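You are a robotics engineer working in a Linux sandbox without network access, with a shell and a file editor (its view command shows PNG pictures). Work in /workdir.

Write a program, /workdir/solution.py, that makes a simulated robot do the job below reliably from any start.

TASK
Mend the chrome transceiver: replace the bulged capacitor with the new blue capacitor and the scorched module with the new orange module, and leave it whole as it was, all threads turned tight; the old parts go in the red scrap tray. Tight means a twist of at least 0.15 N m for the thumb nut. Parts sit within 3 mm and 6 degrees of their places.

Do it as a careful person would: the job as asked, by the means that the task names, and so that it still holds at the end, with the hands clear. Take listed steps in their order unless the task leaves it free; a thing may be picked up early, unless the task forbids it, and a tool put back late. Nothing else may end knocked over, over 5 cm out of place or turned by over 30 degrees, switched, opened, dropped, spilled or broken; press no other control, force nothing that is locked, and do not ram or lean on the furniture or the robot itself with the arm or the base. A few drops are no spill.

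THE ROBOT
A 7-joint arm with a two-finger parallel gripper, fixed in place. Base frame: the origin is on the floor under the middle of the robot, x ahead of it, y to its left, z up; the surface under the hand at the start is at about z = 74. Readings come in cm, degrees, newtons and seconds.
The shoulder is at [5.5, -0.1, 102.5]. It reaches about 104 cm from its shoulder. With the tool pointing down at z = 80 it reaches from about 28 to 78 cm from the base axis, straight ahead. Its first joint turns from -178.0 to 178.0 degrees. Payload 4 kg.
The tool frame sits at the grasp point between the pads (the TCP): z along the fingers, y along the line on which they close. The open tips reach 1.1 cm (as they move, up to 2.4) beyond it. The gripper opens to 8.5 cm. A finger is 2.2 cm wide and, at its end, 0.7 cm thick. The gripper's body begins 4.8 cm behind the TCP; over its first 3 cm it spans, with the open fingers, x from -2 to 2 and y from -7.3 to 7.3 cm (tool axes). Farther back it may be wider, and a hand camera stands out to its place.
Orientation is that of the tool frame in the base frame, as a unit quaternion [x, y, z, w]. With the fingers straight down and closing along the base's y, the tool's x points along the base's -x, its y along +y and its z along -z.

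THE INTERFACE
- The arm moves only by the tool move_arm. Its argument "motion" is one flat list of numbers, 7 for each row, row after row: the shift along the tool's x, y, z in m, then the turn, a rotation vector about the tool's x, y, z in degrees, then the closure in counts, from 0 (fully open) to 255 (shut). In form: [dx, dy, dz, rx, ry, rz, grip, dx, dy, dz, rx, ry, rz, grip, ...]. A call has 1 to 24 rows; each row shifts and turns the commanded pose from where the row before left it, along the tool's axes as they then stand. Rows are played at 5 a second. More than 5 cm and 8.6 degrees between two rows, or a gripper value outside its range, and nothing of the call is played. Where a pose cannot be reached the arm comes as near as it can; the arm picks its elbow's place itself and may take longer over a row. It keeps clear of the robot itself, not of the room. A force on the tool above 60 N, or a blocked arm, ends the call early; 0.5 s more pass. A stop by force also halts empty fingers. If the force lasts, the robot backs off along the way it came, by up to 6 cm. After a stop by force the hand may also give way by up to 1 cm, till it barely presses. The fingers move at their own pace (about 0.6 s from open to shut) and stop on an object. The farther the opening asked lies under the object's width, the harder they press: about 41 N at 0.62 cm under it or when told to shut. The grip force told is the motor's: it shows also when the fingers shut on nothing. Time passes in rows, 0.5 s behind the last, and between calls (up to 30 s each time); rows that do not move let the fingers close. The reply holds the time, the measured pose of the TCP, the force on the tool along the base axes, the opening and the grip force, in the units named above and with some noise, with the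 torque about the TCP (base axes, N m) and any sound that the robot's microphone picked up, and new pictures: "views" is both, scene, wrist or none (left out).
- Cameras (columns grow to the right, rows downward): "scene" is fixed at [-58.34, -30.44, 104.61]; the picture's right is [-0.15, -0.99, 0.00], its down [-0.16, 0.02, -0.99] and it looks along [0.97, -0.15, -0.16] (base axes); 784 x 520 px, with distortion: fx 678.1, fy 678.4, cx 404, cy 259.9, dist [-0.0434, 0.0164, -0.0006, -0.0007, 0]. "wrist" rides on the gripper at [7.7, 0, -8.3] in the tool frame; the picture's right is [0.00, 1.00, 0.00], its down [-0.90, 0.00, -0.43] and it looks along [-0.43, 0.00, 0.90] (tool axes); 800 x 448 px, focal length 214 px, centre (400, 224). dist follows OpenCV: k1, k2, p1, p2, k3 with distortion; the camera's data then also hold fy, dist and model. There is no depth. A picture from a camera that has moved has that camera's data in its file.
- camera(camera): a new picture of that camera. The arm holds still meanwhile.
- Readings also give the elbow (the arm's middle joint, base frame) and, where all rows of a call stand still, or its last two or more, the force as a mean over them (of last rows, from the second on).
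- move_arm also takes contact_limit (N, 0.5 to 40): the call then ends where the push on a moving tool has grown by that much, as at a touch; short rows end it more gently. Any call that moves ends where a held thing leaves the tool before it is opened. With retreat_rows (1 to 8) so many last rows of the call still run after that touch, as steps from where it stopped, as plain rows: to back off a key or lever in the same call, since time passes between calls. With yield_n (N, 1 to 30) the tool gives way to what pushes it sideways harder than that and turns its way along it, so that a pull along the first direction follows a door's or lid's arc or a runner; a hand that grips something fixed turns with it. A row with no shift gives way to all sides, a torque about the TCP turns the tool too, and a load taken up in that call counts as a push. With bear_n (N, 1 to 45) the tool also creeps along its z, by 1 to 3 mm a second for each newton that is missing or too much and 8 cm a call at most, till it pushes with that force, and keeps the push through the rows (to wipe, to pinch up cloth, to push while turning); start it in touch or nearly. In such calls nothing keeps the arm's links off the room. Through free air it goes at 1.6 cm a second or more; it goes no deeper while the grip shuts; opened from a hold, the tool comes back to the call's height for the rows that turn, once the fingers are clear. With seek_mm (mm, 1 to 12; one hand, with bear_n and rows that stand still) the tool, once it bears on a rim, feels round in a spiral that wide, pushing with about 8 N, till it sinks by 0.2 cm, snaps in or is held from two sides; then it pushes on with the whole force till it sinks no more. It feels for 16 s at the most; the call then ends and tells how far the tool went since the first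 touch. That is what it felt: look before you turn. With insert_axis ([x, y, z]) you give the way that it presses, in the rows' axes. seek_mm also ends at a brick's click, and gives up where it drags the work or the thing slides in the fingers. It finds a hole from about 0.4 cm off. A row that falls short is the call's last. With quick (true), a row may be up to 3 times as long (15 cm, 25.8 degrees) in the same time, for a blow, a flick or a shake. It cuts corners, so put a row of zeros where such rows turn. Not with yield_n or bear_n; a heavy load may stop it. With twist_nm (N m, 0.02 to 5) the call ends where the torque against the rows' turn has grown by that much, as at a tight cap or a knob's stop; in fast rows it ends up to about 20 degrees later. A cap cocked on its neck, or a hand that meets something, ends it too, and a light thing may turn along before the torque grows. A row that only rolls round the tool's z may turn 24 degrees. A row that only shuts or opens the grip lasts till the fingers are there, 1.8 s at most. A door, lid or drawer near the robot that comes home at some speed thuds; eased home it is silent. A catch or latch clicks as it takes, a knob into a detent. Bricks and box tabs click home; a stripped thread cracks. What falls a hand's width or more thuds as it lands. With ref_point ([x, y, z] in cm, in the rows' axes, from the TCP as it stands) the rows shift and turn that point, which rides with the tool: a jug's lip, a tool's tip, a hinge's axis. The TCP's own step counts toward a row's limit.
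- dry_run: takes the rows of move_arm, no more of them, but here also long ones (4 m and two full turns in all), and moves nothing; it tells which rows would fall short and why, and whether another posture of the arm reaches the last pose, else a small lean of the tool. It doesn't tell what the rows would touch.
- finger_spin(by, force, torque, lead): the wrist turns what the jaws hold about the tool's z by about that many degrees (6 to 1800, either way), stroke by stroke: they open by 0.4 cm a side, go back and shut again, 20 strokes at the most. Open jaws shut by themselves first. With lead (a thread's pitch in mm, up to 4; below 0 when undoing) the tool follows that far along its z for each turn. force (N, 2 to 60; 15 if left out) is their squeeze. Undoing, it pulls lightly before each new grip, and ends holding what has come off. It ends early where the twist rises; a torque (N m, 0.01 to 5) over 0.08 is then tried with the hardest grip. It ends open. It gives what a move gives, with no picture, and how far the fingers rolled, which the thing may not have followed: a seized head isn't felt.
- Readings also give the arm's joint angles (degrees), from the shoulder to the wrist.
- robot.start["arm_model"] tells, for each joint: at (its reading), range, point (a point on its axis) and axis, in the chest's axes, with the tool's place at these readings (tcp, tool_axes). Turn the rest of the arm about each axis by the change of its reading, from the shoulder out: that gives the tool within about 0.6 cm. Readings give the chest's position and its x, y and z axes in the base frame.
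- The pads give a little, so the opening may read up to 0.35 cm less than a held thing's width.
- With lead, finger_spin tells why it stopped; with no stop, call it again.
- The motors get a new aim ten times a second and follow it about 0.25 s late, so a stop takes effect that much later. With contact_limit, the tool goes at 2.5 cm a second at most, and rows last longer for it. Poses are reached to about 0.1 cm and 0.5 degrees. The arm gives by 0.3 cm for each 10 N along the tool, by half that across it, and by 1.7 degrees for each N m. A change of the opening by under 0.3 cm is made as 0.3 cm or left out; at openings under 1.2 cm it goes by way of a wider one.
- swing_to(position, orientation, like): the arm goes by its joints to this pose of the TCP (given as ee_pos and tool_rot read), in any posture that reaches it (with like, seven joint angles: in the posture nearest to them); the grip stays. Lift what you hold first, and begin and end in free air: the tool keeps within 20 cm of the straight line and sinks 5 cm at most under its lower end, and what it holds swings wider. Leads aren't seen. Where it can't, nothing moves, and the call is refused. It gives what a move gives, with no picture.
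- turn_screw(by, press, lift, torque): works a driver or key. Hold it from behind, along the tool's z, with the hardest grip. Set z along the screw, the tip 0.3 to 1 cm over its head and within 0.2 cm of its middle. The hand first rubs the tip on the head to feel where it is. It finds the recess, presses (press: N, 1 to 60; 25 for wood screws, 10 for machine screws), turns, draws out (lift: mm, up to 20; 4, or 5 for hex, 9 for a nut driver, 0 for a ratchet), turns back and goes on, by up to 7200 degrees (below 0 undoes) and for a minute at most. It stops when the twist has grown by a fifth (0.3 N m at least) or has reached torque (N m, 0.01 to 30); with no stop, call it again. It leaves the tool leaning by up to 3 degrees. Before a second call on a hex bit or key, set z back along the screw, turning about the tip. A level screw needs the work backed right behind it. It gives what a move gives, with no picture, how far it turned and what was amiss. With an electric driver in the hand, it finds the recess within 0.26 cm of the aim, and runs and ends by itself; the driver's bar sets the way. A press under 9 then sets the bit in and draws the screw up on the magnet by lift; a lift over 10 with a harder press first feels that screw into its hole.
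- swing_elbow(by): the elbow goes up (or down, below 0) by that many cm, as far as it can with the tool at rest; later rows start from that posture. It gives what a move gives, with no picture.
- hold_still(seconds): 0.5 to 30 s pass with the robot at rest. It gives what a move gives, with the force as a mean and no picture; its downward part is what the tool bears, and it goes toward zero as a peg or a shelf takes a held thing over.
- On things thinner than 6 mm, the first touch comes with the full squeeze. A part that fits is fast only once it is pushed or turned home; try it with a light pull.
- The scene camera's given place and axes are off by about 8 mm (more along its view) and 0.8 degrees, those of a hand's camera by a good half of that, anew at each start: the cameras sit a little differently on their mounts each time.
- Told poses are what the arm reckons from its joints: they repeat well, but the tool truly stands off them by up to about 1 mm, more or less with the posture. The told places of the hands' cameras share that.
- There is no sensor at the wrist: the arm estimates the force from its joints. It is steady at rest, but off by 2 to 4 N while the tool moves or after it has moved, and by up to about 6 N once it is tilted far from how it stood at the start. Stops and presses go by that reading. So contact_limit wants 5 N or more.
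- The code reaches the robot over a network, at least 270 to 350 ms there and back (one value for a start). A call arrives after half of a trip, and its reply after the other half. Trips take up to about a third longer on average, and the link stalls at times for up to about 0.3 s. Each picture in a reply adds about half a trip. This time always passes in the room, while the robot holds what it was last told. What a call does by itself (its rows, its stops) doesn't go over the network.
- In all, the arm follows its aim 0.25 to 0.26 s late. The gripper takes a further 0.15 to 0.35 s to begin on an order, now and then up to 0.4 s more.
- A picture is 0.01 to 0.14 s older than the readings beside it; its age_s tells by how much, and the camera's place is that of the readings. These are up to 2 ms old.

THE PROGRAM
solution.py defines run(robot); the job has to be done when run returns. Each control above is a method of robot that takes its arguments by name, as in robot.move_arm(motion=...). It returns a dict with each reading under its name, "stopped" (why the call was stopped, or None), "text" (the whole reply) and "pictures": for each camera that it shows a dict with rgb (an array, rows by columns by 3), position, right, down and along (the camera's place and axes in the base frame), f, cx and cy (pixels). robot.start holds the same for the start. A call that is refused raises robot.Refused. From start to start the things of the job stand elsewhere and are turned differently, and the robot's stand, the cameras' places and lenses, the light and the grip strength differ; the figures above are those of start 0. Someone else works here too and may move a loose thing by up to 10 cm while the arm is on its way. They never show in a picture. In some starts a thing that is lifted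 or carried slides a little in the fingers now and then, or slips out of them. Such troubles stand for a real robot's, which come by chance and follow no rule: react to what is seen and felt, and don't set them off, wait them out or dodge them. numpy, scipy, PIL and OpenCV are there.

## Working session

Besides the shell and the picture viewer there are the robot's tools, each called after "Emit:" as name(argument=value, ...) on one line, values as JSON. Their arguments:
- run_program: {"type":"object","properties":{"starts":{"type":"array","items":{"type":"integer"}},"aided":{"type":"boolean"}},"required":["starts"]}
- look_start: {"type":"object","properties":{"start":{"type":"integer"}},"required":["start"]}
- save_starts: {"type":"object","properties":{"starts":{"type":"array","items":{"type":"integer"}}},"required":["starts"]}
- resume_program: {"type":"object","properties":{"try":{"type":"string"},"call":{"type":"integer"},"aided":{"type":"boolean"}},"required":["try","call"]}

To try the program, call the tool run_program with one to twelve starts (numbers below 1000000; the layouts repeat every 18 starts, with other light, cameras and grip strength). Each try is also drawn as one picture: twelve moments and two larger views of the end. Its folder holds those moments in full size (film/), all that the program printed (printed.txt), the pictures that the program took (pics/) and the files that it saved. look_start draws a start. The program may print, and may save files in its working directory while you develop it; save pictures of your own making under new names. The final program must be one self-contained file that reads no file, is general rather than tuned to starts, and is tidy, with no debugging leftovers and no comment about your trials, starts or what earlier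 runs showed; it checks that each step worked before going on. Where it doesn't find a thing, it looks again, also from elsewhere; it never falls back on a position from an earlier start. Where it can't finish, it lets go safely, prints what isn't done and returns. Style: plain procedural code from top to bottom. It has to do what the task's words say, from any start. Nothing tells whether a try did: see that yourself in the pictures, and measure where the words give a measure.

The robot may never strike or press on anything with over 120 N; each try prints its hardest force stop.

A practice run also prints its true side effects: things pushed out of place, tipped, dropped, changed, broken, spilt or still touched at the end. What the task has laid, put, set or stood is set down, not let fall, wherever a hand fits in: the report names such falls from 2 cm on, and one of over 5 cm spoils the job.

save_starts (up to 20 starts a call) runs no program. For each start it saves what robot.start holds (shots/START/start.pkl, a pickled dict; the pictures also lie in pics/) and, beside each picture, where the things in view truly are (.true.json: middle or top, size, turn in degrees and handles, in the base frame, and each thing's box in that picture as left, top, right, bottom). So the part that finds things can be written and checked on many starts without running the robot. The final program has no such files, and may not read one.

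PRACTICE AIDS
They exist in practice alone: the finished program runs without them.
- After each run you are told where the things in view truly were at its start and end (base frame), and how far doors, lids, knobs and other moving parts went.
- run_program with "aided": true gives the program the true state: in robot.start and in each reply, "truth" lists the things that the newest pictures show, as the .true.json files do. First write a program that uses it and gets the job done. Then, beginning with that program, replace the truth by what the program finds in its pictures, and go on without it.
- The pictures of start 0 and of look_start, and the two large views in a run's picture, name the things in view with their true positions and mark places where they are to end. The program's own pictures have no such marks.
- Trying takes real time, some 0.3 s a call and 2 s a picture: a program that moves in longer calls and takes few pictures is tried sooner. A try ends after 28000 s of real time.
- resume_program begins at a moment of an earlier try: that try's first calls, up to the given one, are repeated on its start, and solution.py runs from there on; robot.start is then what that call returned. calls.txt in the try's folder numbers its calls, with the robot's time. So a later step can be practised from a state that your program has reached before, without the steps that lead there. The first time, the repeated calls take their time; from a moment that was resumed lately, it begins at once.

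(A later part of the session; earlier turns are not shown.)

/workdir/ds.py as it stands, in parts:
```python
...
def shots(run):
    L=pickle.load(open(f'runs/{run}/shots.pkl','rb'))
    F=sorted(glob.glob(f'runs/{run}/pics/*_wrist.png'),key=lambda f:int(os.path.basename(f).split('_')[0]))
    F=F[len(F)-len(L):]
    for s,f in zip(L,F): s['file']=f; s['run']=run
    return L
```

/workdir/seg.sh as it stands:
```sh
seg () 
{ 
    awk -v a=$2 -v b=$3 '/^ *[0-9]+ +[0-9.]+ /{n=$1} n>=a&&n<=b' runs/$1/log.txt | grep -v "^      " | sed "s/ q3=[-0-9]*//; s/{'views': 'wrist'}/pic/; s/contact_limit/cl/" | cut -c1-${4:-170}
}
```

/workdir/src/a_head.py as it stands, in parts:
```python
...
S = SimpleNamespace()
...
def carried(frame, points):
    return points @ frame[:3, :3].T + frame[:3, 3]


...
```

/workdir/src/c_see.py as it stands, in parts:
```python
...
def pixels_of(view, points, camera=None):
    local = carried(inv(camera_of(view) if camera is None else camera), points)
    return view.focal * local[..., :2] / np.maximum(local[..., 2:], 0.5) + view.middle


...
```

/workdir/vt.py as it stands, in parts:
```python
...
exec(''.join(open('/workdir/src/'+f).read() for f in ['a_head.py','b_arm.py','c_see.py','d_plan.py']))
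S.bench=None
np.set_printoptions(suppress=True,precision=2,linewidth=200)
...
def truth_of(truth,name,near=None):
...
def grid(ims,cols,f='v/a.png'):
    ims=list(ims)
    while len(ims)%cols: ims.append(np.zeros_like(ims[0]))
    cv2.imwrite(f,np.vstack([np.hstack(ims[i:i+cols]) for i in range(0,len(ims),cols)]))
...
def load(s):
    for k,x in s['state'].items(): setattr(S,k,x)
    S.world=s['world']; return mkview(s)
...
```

```bash
cd /workdir && . seg.sh; seg 023_start5 298 326 150; grep -B7 -A1 "set_down old module 0.51" runs/023_*/log.txt | cut -c1-170; grep -h -B6 -A6 "feel_in speaker False" runs/023_*/log.txt | cut -c1-260
```

```text
 298 1070.0 move_   7.99 -14.99  88.95 y   0 l  0 w4.12 F[-2  1 -3] pic 
   inhand lifted can [-0.06  0.07  0.02] tilt 0/0 dyaw -0.2 w 4.12
 299 1073.4 swing   4.00   1.23  88.96 y   0 l  0 w4.12 F[ 0 -1  0]  
 300 1074.6 move_   4.03   1.22  89.00 y   0 l  0 w4.12 F[ 0 -1  0] pic 
   inhand hover can [-0.13  0.08  0.07] tilt 0/0 dyaw -0.2 w 4.12
 301 1076.0 move_   4.04   1.17  82.22 y  -0 l  0 w4.12 F[2 0 0]  
 302 1080.4 move_   4.06   1.10  78.83 y   0 l  0 w4.12 F[ 2  0 -6] {'cl': 6} STOP heard: snap
   touch_seat can 0.05
 303 1082.5 move_   4.07   1.11  78.84 y   0 l  0 w5.00 F[ 1  0 -1]  
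 304 1083.8 move_   4.00   1.14  89.37 y   0 l  0 w5.00 F[ 2  0 -2]  
 305 1085.6 move_   4.02   1.17  89.38 y  -0 l  0 w0.00 F[ 4  1 -1]  
 306 1086.8 move_   4.04   1.22  82.74 y   0 l  0 w0.00 F[2 0 0]  
 307 1090.0 move_   4.02   1.17  80.46 y   0 l  0 w0.00 F[ 1 -3  2] {'cl': 6} 
   sits_home can -0.60
 308 1091.5 move_   3.98   1.19  89.42 y  -0 l  0 w0.00 F[0 0 0]  
!! install the can is not home
>> install can
>> take_out can
 309 1096.9 swing   0.03  -6.87  92.99 y  90 l  6 w0.00 F[-1 -1 -2]  
 310 1098.1 move_   0.02  -6.87  92.98 y  90 l  6 w0.00 F[-1 -1 -2] pic 
   chassis -0.01 -0.03 74.00 yaw -0.1 moved 0.01 err -0.01 0.02 -0.00 dyaw -0.1 tilt 0/0
 311 1100.1 move_   0.01  -6.87  92.99 y  90 l  6 w5.15 F[-1 -1 -2]  
 312 1105.6 swing   4.01   1.15  88.97 y-180 l  0 w5.15 F[ 0 -2  0]  
 313 1106.8 move_   4.06   1.16  82.28 y-180 l  0 w5.15 F[-1 -1 -1]  
 314 1109.4 move_   3.98   1.17  78.79 y-180 l  0 w5.15 F[-2 -1  0] {'cl': 6} 
 315 1111.3 move_   3.98   1.10  78.82 y-180 l  0 w4.12 F[-3 -3  0]  
 316 1114.1 move_   4.00   1.24  81.81 y-180 l  0 w4.12 F[-1  0 -3]   heard: pop
 317 1115.2 move_   3.95   1.18  88.99 y-180 l  0 w4.12 F[ 1 -1 -1]  
>> park can
>> free_spot can
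 318 1116.4 move_   3.95   1.18  88.94 y-180 l  0 w4.12 F[ 0 -1  0] pic 
   inhand lifted can [ 0.08 -0.13  0.07] tilt 0/0 dyaw -0.1 w 4.12
 319 1120.1 swing  -6.02 -15.16  89.04 y-180 l  0 w4.12 F[ 0 -1 -3]  
 320 1121.2 move_  -6.01 -15.06  81.33 y-180 l  0 w4.12 F[ 0  0 -2]  
 321 1126.2 move_  -6.04 -15.11  77.82 y-180 l  0 w4.12 F[-2  0 -1] {'cl': 6} STOP
   set_down can -0.00
 322 1127.5 move_  -6.04 -15.10  77.82 y-180 l  0 w5.12 F[-3  0 -2]  
 323 1128.9 move_  -5.98 -15.13  88.99 y 180 l  0 w5.12 F[1 0 0]  
 324 1134.1 swing  -0.02  -6.78  93.00 y  90 l  6 w5.12 F[ 0 -1 -1]  
 325 1135.3 move_  -0.03  -6.80  92.99 y  90 l  6 w5.12 F[ 0 -1 -2] pic 
   chassis -0.00 -0.05 74.00 yaw -0.2 moved 0.02 err -0.01 0.00 -0.00 dyaw -0.2 tilt 0/0
>> take_up can
 326 1138.3 swing -10.99 -21.79  89.04 y  90 l  6 w5.12 F[ 1 -1 -1]  
runs/023_start18/log.txt-      search tray 0.88 23.81 -0.65 74.00 yaw 15.0
runs/023_start18/log.txt-      fit tray 0.79 23.79 -0.62 73.63 yaw 13.2
runs/023_start18/log.txt-      fit tray 0.85 23.82 -0.66 74.00 yaw 13.0
runs/023_start18/log.txt-   locate tray 23.82 -0.66 74.00 yaw 13.0 moved 0.0 err 0.14 0.03 0.00 dyaw -0.0 tilt 0/0
runs/023_start18/log.txt- 267 1056.3 swing  21.37  -1.12  88.94 y  13 l  0 w2.02 F[ 0 -1 -1] q3=0  
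runs/023_start18/log.txt- 268 1057.6 move_  21.36  -1.10  81.38 y  13 l  0 w2.02 F[ 0 -1 -3] q3=0  
runs/023_start18/log.txt- 269 1062.1 move_  21.36  -1.08  78.38 y  13 l  0 w2.02 F[ 0  0 -1] q3=0 {'contact_limit': 6} STOP
runs/023_start18/log.txt:   set_down old module 0.51
runs/023_start18/log.txt- 270 1063.7 move_  21.37  -1.07  78.38 y  13 l  0 w2.99 F[ 1  0 -1] q3=0  
 378 1278.7 move_  -4.05   1.17  81.23 y  90 l  0 w4.40 F[ 1 -1 -1] q3=0 {'contact_limit': 6} STOP
 379 1279.8 move_  -4.19   1.24  81.69 y  90 l  0 w4.40 F[ 1  0 -2] q3=0  
 380 1281.8 move_  -4.06   1.17  81.21 y  90 l  0 w4.40 F[ 1 -1 -1] q3=0 {'contact_limit': 6} STOP
   touch_seat speaker 0.80
 381 1300.0 move_  -3.95   1.00  80.39 y  92 l  1 w4.40 F[ 7 -1  6] q3=0 {'bear_n': 9, 'seek_mm': 3}  the tool went since the first touch: [-0.19, 0.06, -0.02]
 382 1301.7 move_  -3.95   1.00  80.39 y  92 l  1 w4.40 F[ 7 -1  6] q3=0 {'bear_n': 6} 
   feel_in speaker False  sank 0.82 left -0.02 20s
 383 1302.9 move_  -3.95   1.00  80.39 y  92 l  1 w4.40 F[ 7 -1  6] q3=0 {'views': 'wrist'} 
   inhand felt speaker [-0.02 -0.06 -0.07] tilt 0/1 dyaw 0.5 w 4.4
 384 1305.0 move_  -3.95   1.02  80.39 y  92 l  1 w5.21 F[ 1 -1 -2] q3=0  
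 385 1306.3 move_  -4.43   0.67  88.40 y  93 l  1 w5.21 F[ 0  0 -1] q3=0  
 386 1307.9 move_  -4.52   0.71  88.45 y  93 l  1 w0.00 F[ 0  0 -1] q3=0  
 387 1309.2 move_  -4.47   0.66  83.09 y  93 l  1 w0.00 F[ 2  0 -1] q3=0  
```

```bash
cd /workdir && grep -h -B3 -A5 "^   feel_in" runs/023_start{5,11,12}/log.txt | grep -v "inhand\|views" | sed "s/ q3=[-0-9]*//" | cut -c1-200 | head -64
```

```text
   touch_seat new capacitor 0.35
 228  910.1 move_  -4.16   1.09  78.67 y 180 l  0 w1.80 F[0 0 1] {'bear_n': 22, 'seek_mm': 3} STOP the tool went since the first touch: [-0.04, 0.05, -0.3] heard: snap
 229  911.7 move_  -4.16   1.09  78.67 y 180 l  1 w1.80 F[ 0 -2  6] {'bear_n': 6} 
   feel_in new capacitor True snap sank 0.34 left 0.01 5s
 231  914.9 move_  -4.17   1.09  78.66 y 180 l  1 w2.65 F[ 0 -1  0]  
 232  916.2 move_  -4.06   1.14  88.54 y 180 l  1 w2.65 F[ 0  0 -1]  
 233  917.6 move_  -4.07   1.18  88.56 y 180 l  1 w0.00 F[ 0  0 -1]  
--
   touch_seat new module 0.82
 277 1026.3 move_   3.86   1.07  78.48 y 180 l  1 w2.00 F[0 0 1] {'bear_n': 22, 'seek_mm': 3} STOP the tool went since the first touch: [-0.03, 0.07, -0.78] heard: snap
 278 1027.8 move_   3.86   1.07  78.48 y 180 l  1 w2.00 F[ 0 -2  6] {'bear_n': 6} 
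   feel_in new module True snap sank 0.82 left 0.00 5s
 280 1031.0 move_   3.85   1.07  78.46 y 180 l  1 w2.88 F[1 0 0]  
 281 1032.4 move_   3.85   1.12  88.63 y 180 l  1 w2.88 F[ 0  0 -2]  
 282 1033.8 move_   3.90   1.05  88.63 y 180 l  1 w0.00 F[ 0  0 -2]  
--
   touch_seat right nut 1.11
 412 1322.7 move_   8.78  -0.06  83.97 y  90 l  1 w2.73 F[ 2 -1  0] {'bear_n': 9, 'seek_mm': 3} STOP the tool went since the first touch: [-0.05, 0.13, -0.48]
 413 1324.3 move_   8.77  -0.07  83.97 y  90 l  1 w2.73 F[ 1 -3  6] {'bear_n': 6} 
   feel_in right nut True  sank 0.49 left 0.62 11s
>> screw_down right nut
 415 1390.6 finge   8.72  -0.12  83.79 y -90 l  1 w4.05 F[ 1 -1 -1] {'by': 900, 'torque': 0.25, 'lead': 1.0, 'force': 20}  fingers rolled: 900.0 strokes: 6
 416 1391.8 move_   8.78  -0.13  88.92 y -90 l  1 w4.05 F[-1 -1 -2]  
--
   touch_seat left nut 1.08
 456 1582.9 move_  -8.85  -0.16  83.95 y  90 l  0 w2.67 F[-1  1  1] {'bear_n': 9, 'seek_mm': 3} STOP the tool went since the first touch: [-0.06, 0.15, -0.5]
 457 1584.5 move_  -8.85  -0.16  83.95 y  90 l  0 w2.67 F[-1 -2  7] {'bear_n': 6} 
   feel_in left nut True  sank 0.51 left 0.57 7s
>> screw_down left nut
 459 1649.1 finge  -8.91  -0.09  83.86 y -81 l  1 w4.00 F[-1 -1 -1] {'by': 900, 'torque': 0.25, 'lead': 1.0, 'force': 20}  fingers rolled: 890.0 strokes: 6
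 460 1650.2 move_  -8.82  -0.07  88.98 y -81 l  1 w4.00 F[-2 -1 -1]  
--
   touch_seat new capacitor 0.50
 228  922.0 move_  -3.88   1.24  78.60 y-180 l  1 w1.79 F[ 0 -1  0] {'bear_n': 22, 'seek_mm': 3} STOP the tool went since the first touch: [0.17, -0.16, -0.57] heard: snap
 229  923.7 move_  -3.88   1.24  78.60 y-180 l  1 w1.79 F[ 1 -4  7] {'bear_n': 6} 
   feel_in new capacitor True snap sank 0.59 left -0.09 7s
 231  926.9 move_  -3.88   1.23  78.59 y-180 l  1 w2.62 F[ 1 -1 -1]  
 232  929.1 move_  -3.81   1.27  88.49 y-180 l  1 w2.62 F[ 1 -2 -2]  
 233  931.4 move_  -3.84   1.26  88.56 y-180 l  1 w0.00 F[ 1 -2 -2]  
--
   touch_seat new module 0.75
 277 1039.5 move_   4.07   1.14  78.51 y-179 l  3 w1.98 F[2 0 2] {'bear_n': 22, 'seek_mm': 3} STOP the tool went since the first touch: [-0.15, -0.03, -0.56] heard: snap
 278 1041.1 move_   4.07   1.14  78.51 y-179 l  3 w1.98 F[ 2 -2  6] {'bear_n': 6} 
   feel_in new module True snap sank 0.73 left 0.02 6s
 280 1044.5 move_   4.06   1.14  78.51 y-179 l  3 w2.82 F[ 1 -1  1]  
 281 1046.0 move_   4.03   1.21  88.77 y-179 l  3 w2.82 F[ 0 -2 -2]  
 282 1047.8 move_   4.01   1.24  88.75 y-179 l  3 w0.00 F[ 0 -2 -2]  
--
   touch_seat new capacitor 0.32
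 228  910.6 move_  -4.12   1.20  78.65 y 180 l  0 w1.77 F[1 1 2] {'bear_n': 22, 'seek_mm': 3} STOP the tool went since the first touch: [-0.02, 0.04, -0.31] heard: snap
 229  912.1 move_  -4.12   1.20  78.65 y 180 l  0 w1.77 F[1 0 6] {'bear_n': 6} 
   feel_in new capacitor True snap sank 0.34 left -0.02 5s
 231  915.1 move_  -4.12   1.19  78.63 y 180 l  0 w2.64 F[1 1 1]  
 232  917.2 move_  -4.13   1.24  88.60 y 180 l  0 w2.64 F[ 3  0 -2]  
 233  919.6 move_  -4.13   1.23  88.68 y 180 l  0 w0.00 F[ 3  0 -2]  
--
   touch_seat new module 0.73
 277 1019.8 move_   3.79   1.15  78.49 y-180 l  1 w2.00 F[ 1  0 -1] {'bear_n': 22, 'seek_mm': 3} STOP the tool went since the first touch: [0.0, 0.08, -0.75] heard: snap
 278 1021.3 move_   3.79   1.15  78.49 y-180 l  1 w2.00 F[ 1 -2  7] {'bear_n': 6} 
   feel_in new module True snap sank 0.75 left -0.02 5s
 280 1024.5 move_   3.79   1.15  78.48 y-180 l  1 w2.87 F[ 2  1 -1]  
 281 1025.8 move_   3.82   1.18  88.51 y-180 l  1 w2.87 F[ 2  1 -2]  
 282 1027.2 move_   3.82   1.23  88.47 y-180 l  1 w0.00 F[1 1 0]  
--
```

```bash
cd /workdir && for r in runs/023_* runs/017_*; do echo -n "$r: "; awk '/^>> /{cur=$2" "$3" "$4} /heard/{match($0,/heard: [a-z, ]*/); h=substr($0,RSTART+7,6); z=$6; printf "%s[%s %s] ", cur, h, z}' $r/log.txt | sed 's/capacitor/cap/g; s/take_out/out/g; s/snap_in/in/g;s/plug_in/in/g;s/insert/in/g'; echo; done | cut -c1-330
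```

```text
runs/023_start11: out can [pop 78.77] out old cap[pop 80.03] in new cap[snap 78.60] out old module[pop 79.87] in new module[snap 78.51] 
runs/023_start12: out can [pop 81.86] out old cap[pop 80.00] in new cap[snap 78.65] out old module[pop 79.84] in new module[snap 78.49] 
runs/023_start13: 
runs/023_start14: out can [pop 78.81] out old cap[pop 80.02] in new cap[snap 78.62] out old module[pop 79.96] in new module[snap 78.48] 
runs/023_start15: 
runs/023_start16: 
runs/023_start17: out can [pop 81.78] out old cap[pop 79.93] in new cap[snap 78.70] out old module[pop 79.89] in new module[snap 78.46] 
runs/023_start18: out can [pop 78.83] out old cap[pop 78.85] in new cap[snap 78.93] out old module[pop 79.89] in new module[thud s 88.97] 
runs/023_start24: out can [pop 78.81] out old cap[pop 78.80] in new cap[snap 78.70] out old module[pop 79.94] in new module[snap 78.43] 
runs/023_start3: out can [pop 81.90] out old cap[pop 80.03] in new cap[snap 78.69] out old module[pop 79.91] in new module[snap 78.44] 
runs/023_start5: out can [pop 78.84] out old cap[pop 80.04] in new cap[snap 78.67] out old module[pop 79.88] in new module[snap 78.48] in can [snap 78.83] out can [pop 81.81] 
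runs/023_start8: 
runs/017_start1: out can [pop 78.79] out old cap[pop 78.79] in new cap[snap 78.66] out old module[pop 79.87] in new module[snap 78.44] 
runs/017_start10: out can [pop 81.78] out old cap[pop 80.06] in new cap[snap 78.58] out old module[pop 79.92] in new module[snap 78.47] 
runs/017_start11: 
runs/017_start12: out can [pop 78.83] out old cap[pop 80.06] in new cap[snap 78.58] out old module[pop 79.86] 
runs/017_start2: out can [pop 78.80] out old cap[pop 78.83] in new cap[snap 78.47] out old module[pop 79.92] in new module[snap 78.44] 
runs/017_start3: 
runs/017_start4: out can [pop 81.73] out old cap[pop 80.03] in new cap[snap 78.67] out old module[pop 79.94] in new module[snap 78.46] 
runs/017_start5: 
runs/017_start6: out can [pop 81.77] out old cap[pop 79.97] in new cap[snap 78.61] out old module[pop 79.91] in new module[snap 78.46] 
runs/017_start7: out can [pop 78.82] out old cap[pop 80.01] in new cap[snap 78.69] out old module[pop 79.91] in new module[snap 78.47] 
runs/017_start8: 
runs/017_start9: out can [pop 78.82] out old cap[pop 79.97] in new cap[snap 79.04] out old module[pop 79.93] in new module[snap 78.50] 
```

```bash
cd /workdir && cat > t7.py <<'E'
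from vt import *
ims=[]
def crop(r,name,pick,half=26):
    L=[s for s in shots(r) if s['tag'].startswith('measure') and s['name']==pick[0] and truth_of(s['truth'],name)[0] is not None]
    s=L[pick[1]]; v=load(s); F,t=truth_of(s['truth'],name)
    c=pixels_of(v,carried(F,np.array([[0,0,1.2]])))[0].astype(int)
    a=np.pad(v.rgb*S.gains,((60,60),(60,60),(0,0)))[c[1]+60-half:c[1]+60+half,c[0]+60-half:c[0]+60+half,::-1]
    ims.append(cv2.resize((255*np.clip(a/255,0,1)**0.8).astype(np.uint8),(256,256),interpolation=cv2.INTER_CUBIC))
for r in ('023_start5','023_start11','023_start12','023_start14','023_start17','023_start24'): crop(r,'new module',('new module',0))
for r in ('023_start5','023_start11','023_start12','023_start14','023_start17','023_start24'): crop(r,'new module',('new module',-1))
for r in ('023_start5','023_start11','023_start12'): crop(r,'old module',('tray',-1)); crop(r,'old capacitor',('tray',-2))
for r in ('023_start5','023_start11','023_start12'): crop(r,'new capacitor',('new capacitor',-1)); crop(r,'new capacitor',('new capacitor',0))
grid(ims,6)
E
python t7.py
```

```text
Traceback (most recent call last):
  File "/workdir/t7.py", line 9, in <module>
    for r in ('023_start5','023_start11','023_start12','023_start14','023_start17','023_start24'): crop(r,'new module',('new module',0))
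                                                                                                   ~~~~^^^^^^^^^^^^^^^^^^^^^^^^^^^^^^^^^
  File "/workdir/t7.py", line 4, in crop
    L=[s for s in shots(r) if s['tag'].startswith('measure') and s['name']==pick[0] and truth_of(s['truth'],name)[0] is not None]
                                                                                        ~~~~~~~~^^^^^^^^^^^^^^^^^
  File "/workdir/vt.py", line 18, in truth_of
    F=inv(S.world)@F
          ^^^^^^^
AttributeError: 'types.SimpleNamespace' object has no attribute 'world'
```

View /workdir/v/a.png

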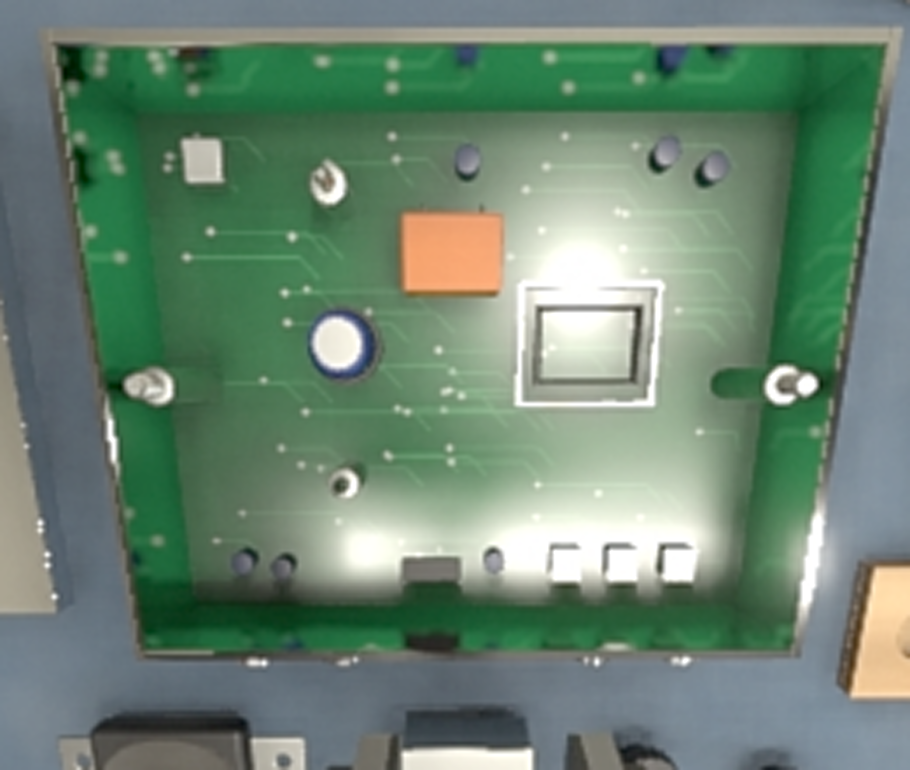

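```bash
cd /workdir && sed -i 's/^S.bench=None/S.bench=None; S.world=np.eye(4)/' vt.py && python t7.py
```

```text
(no output)
```

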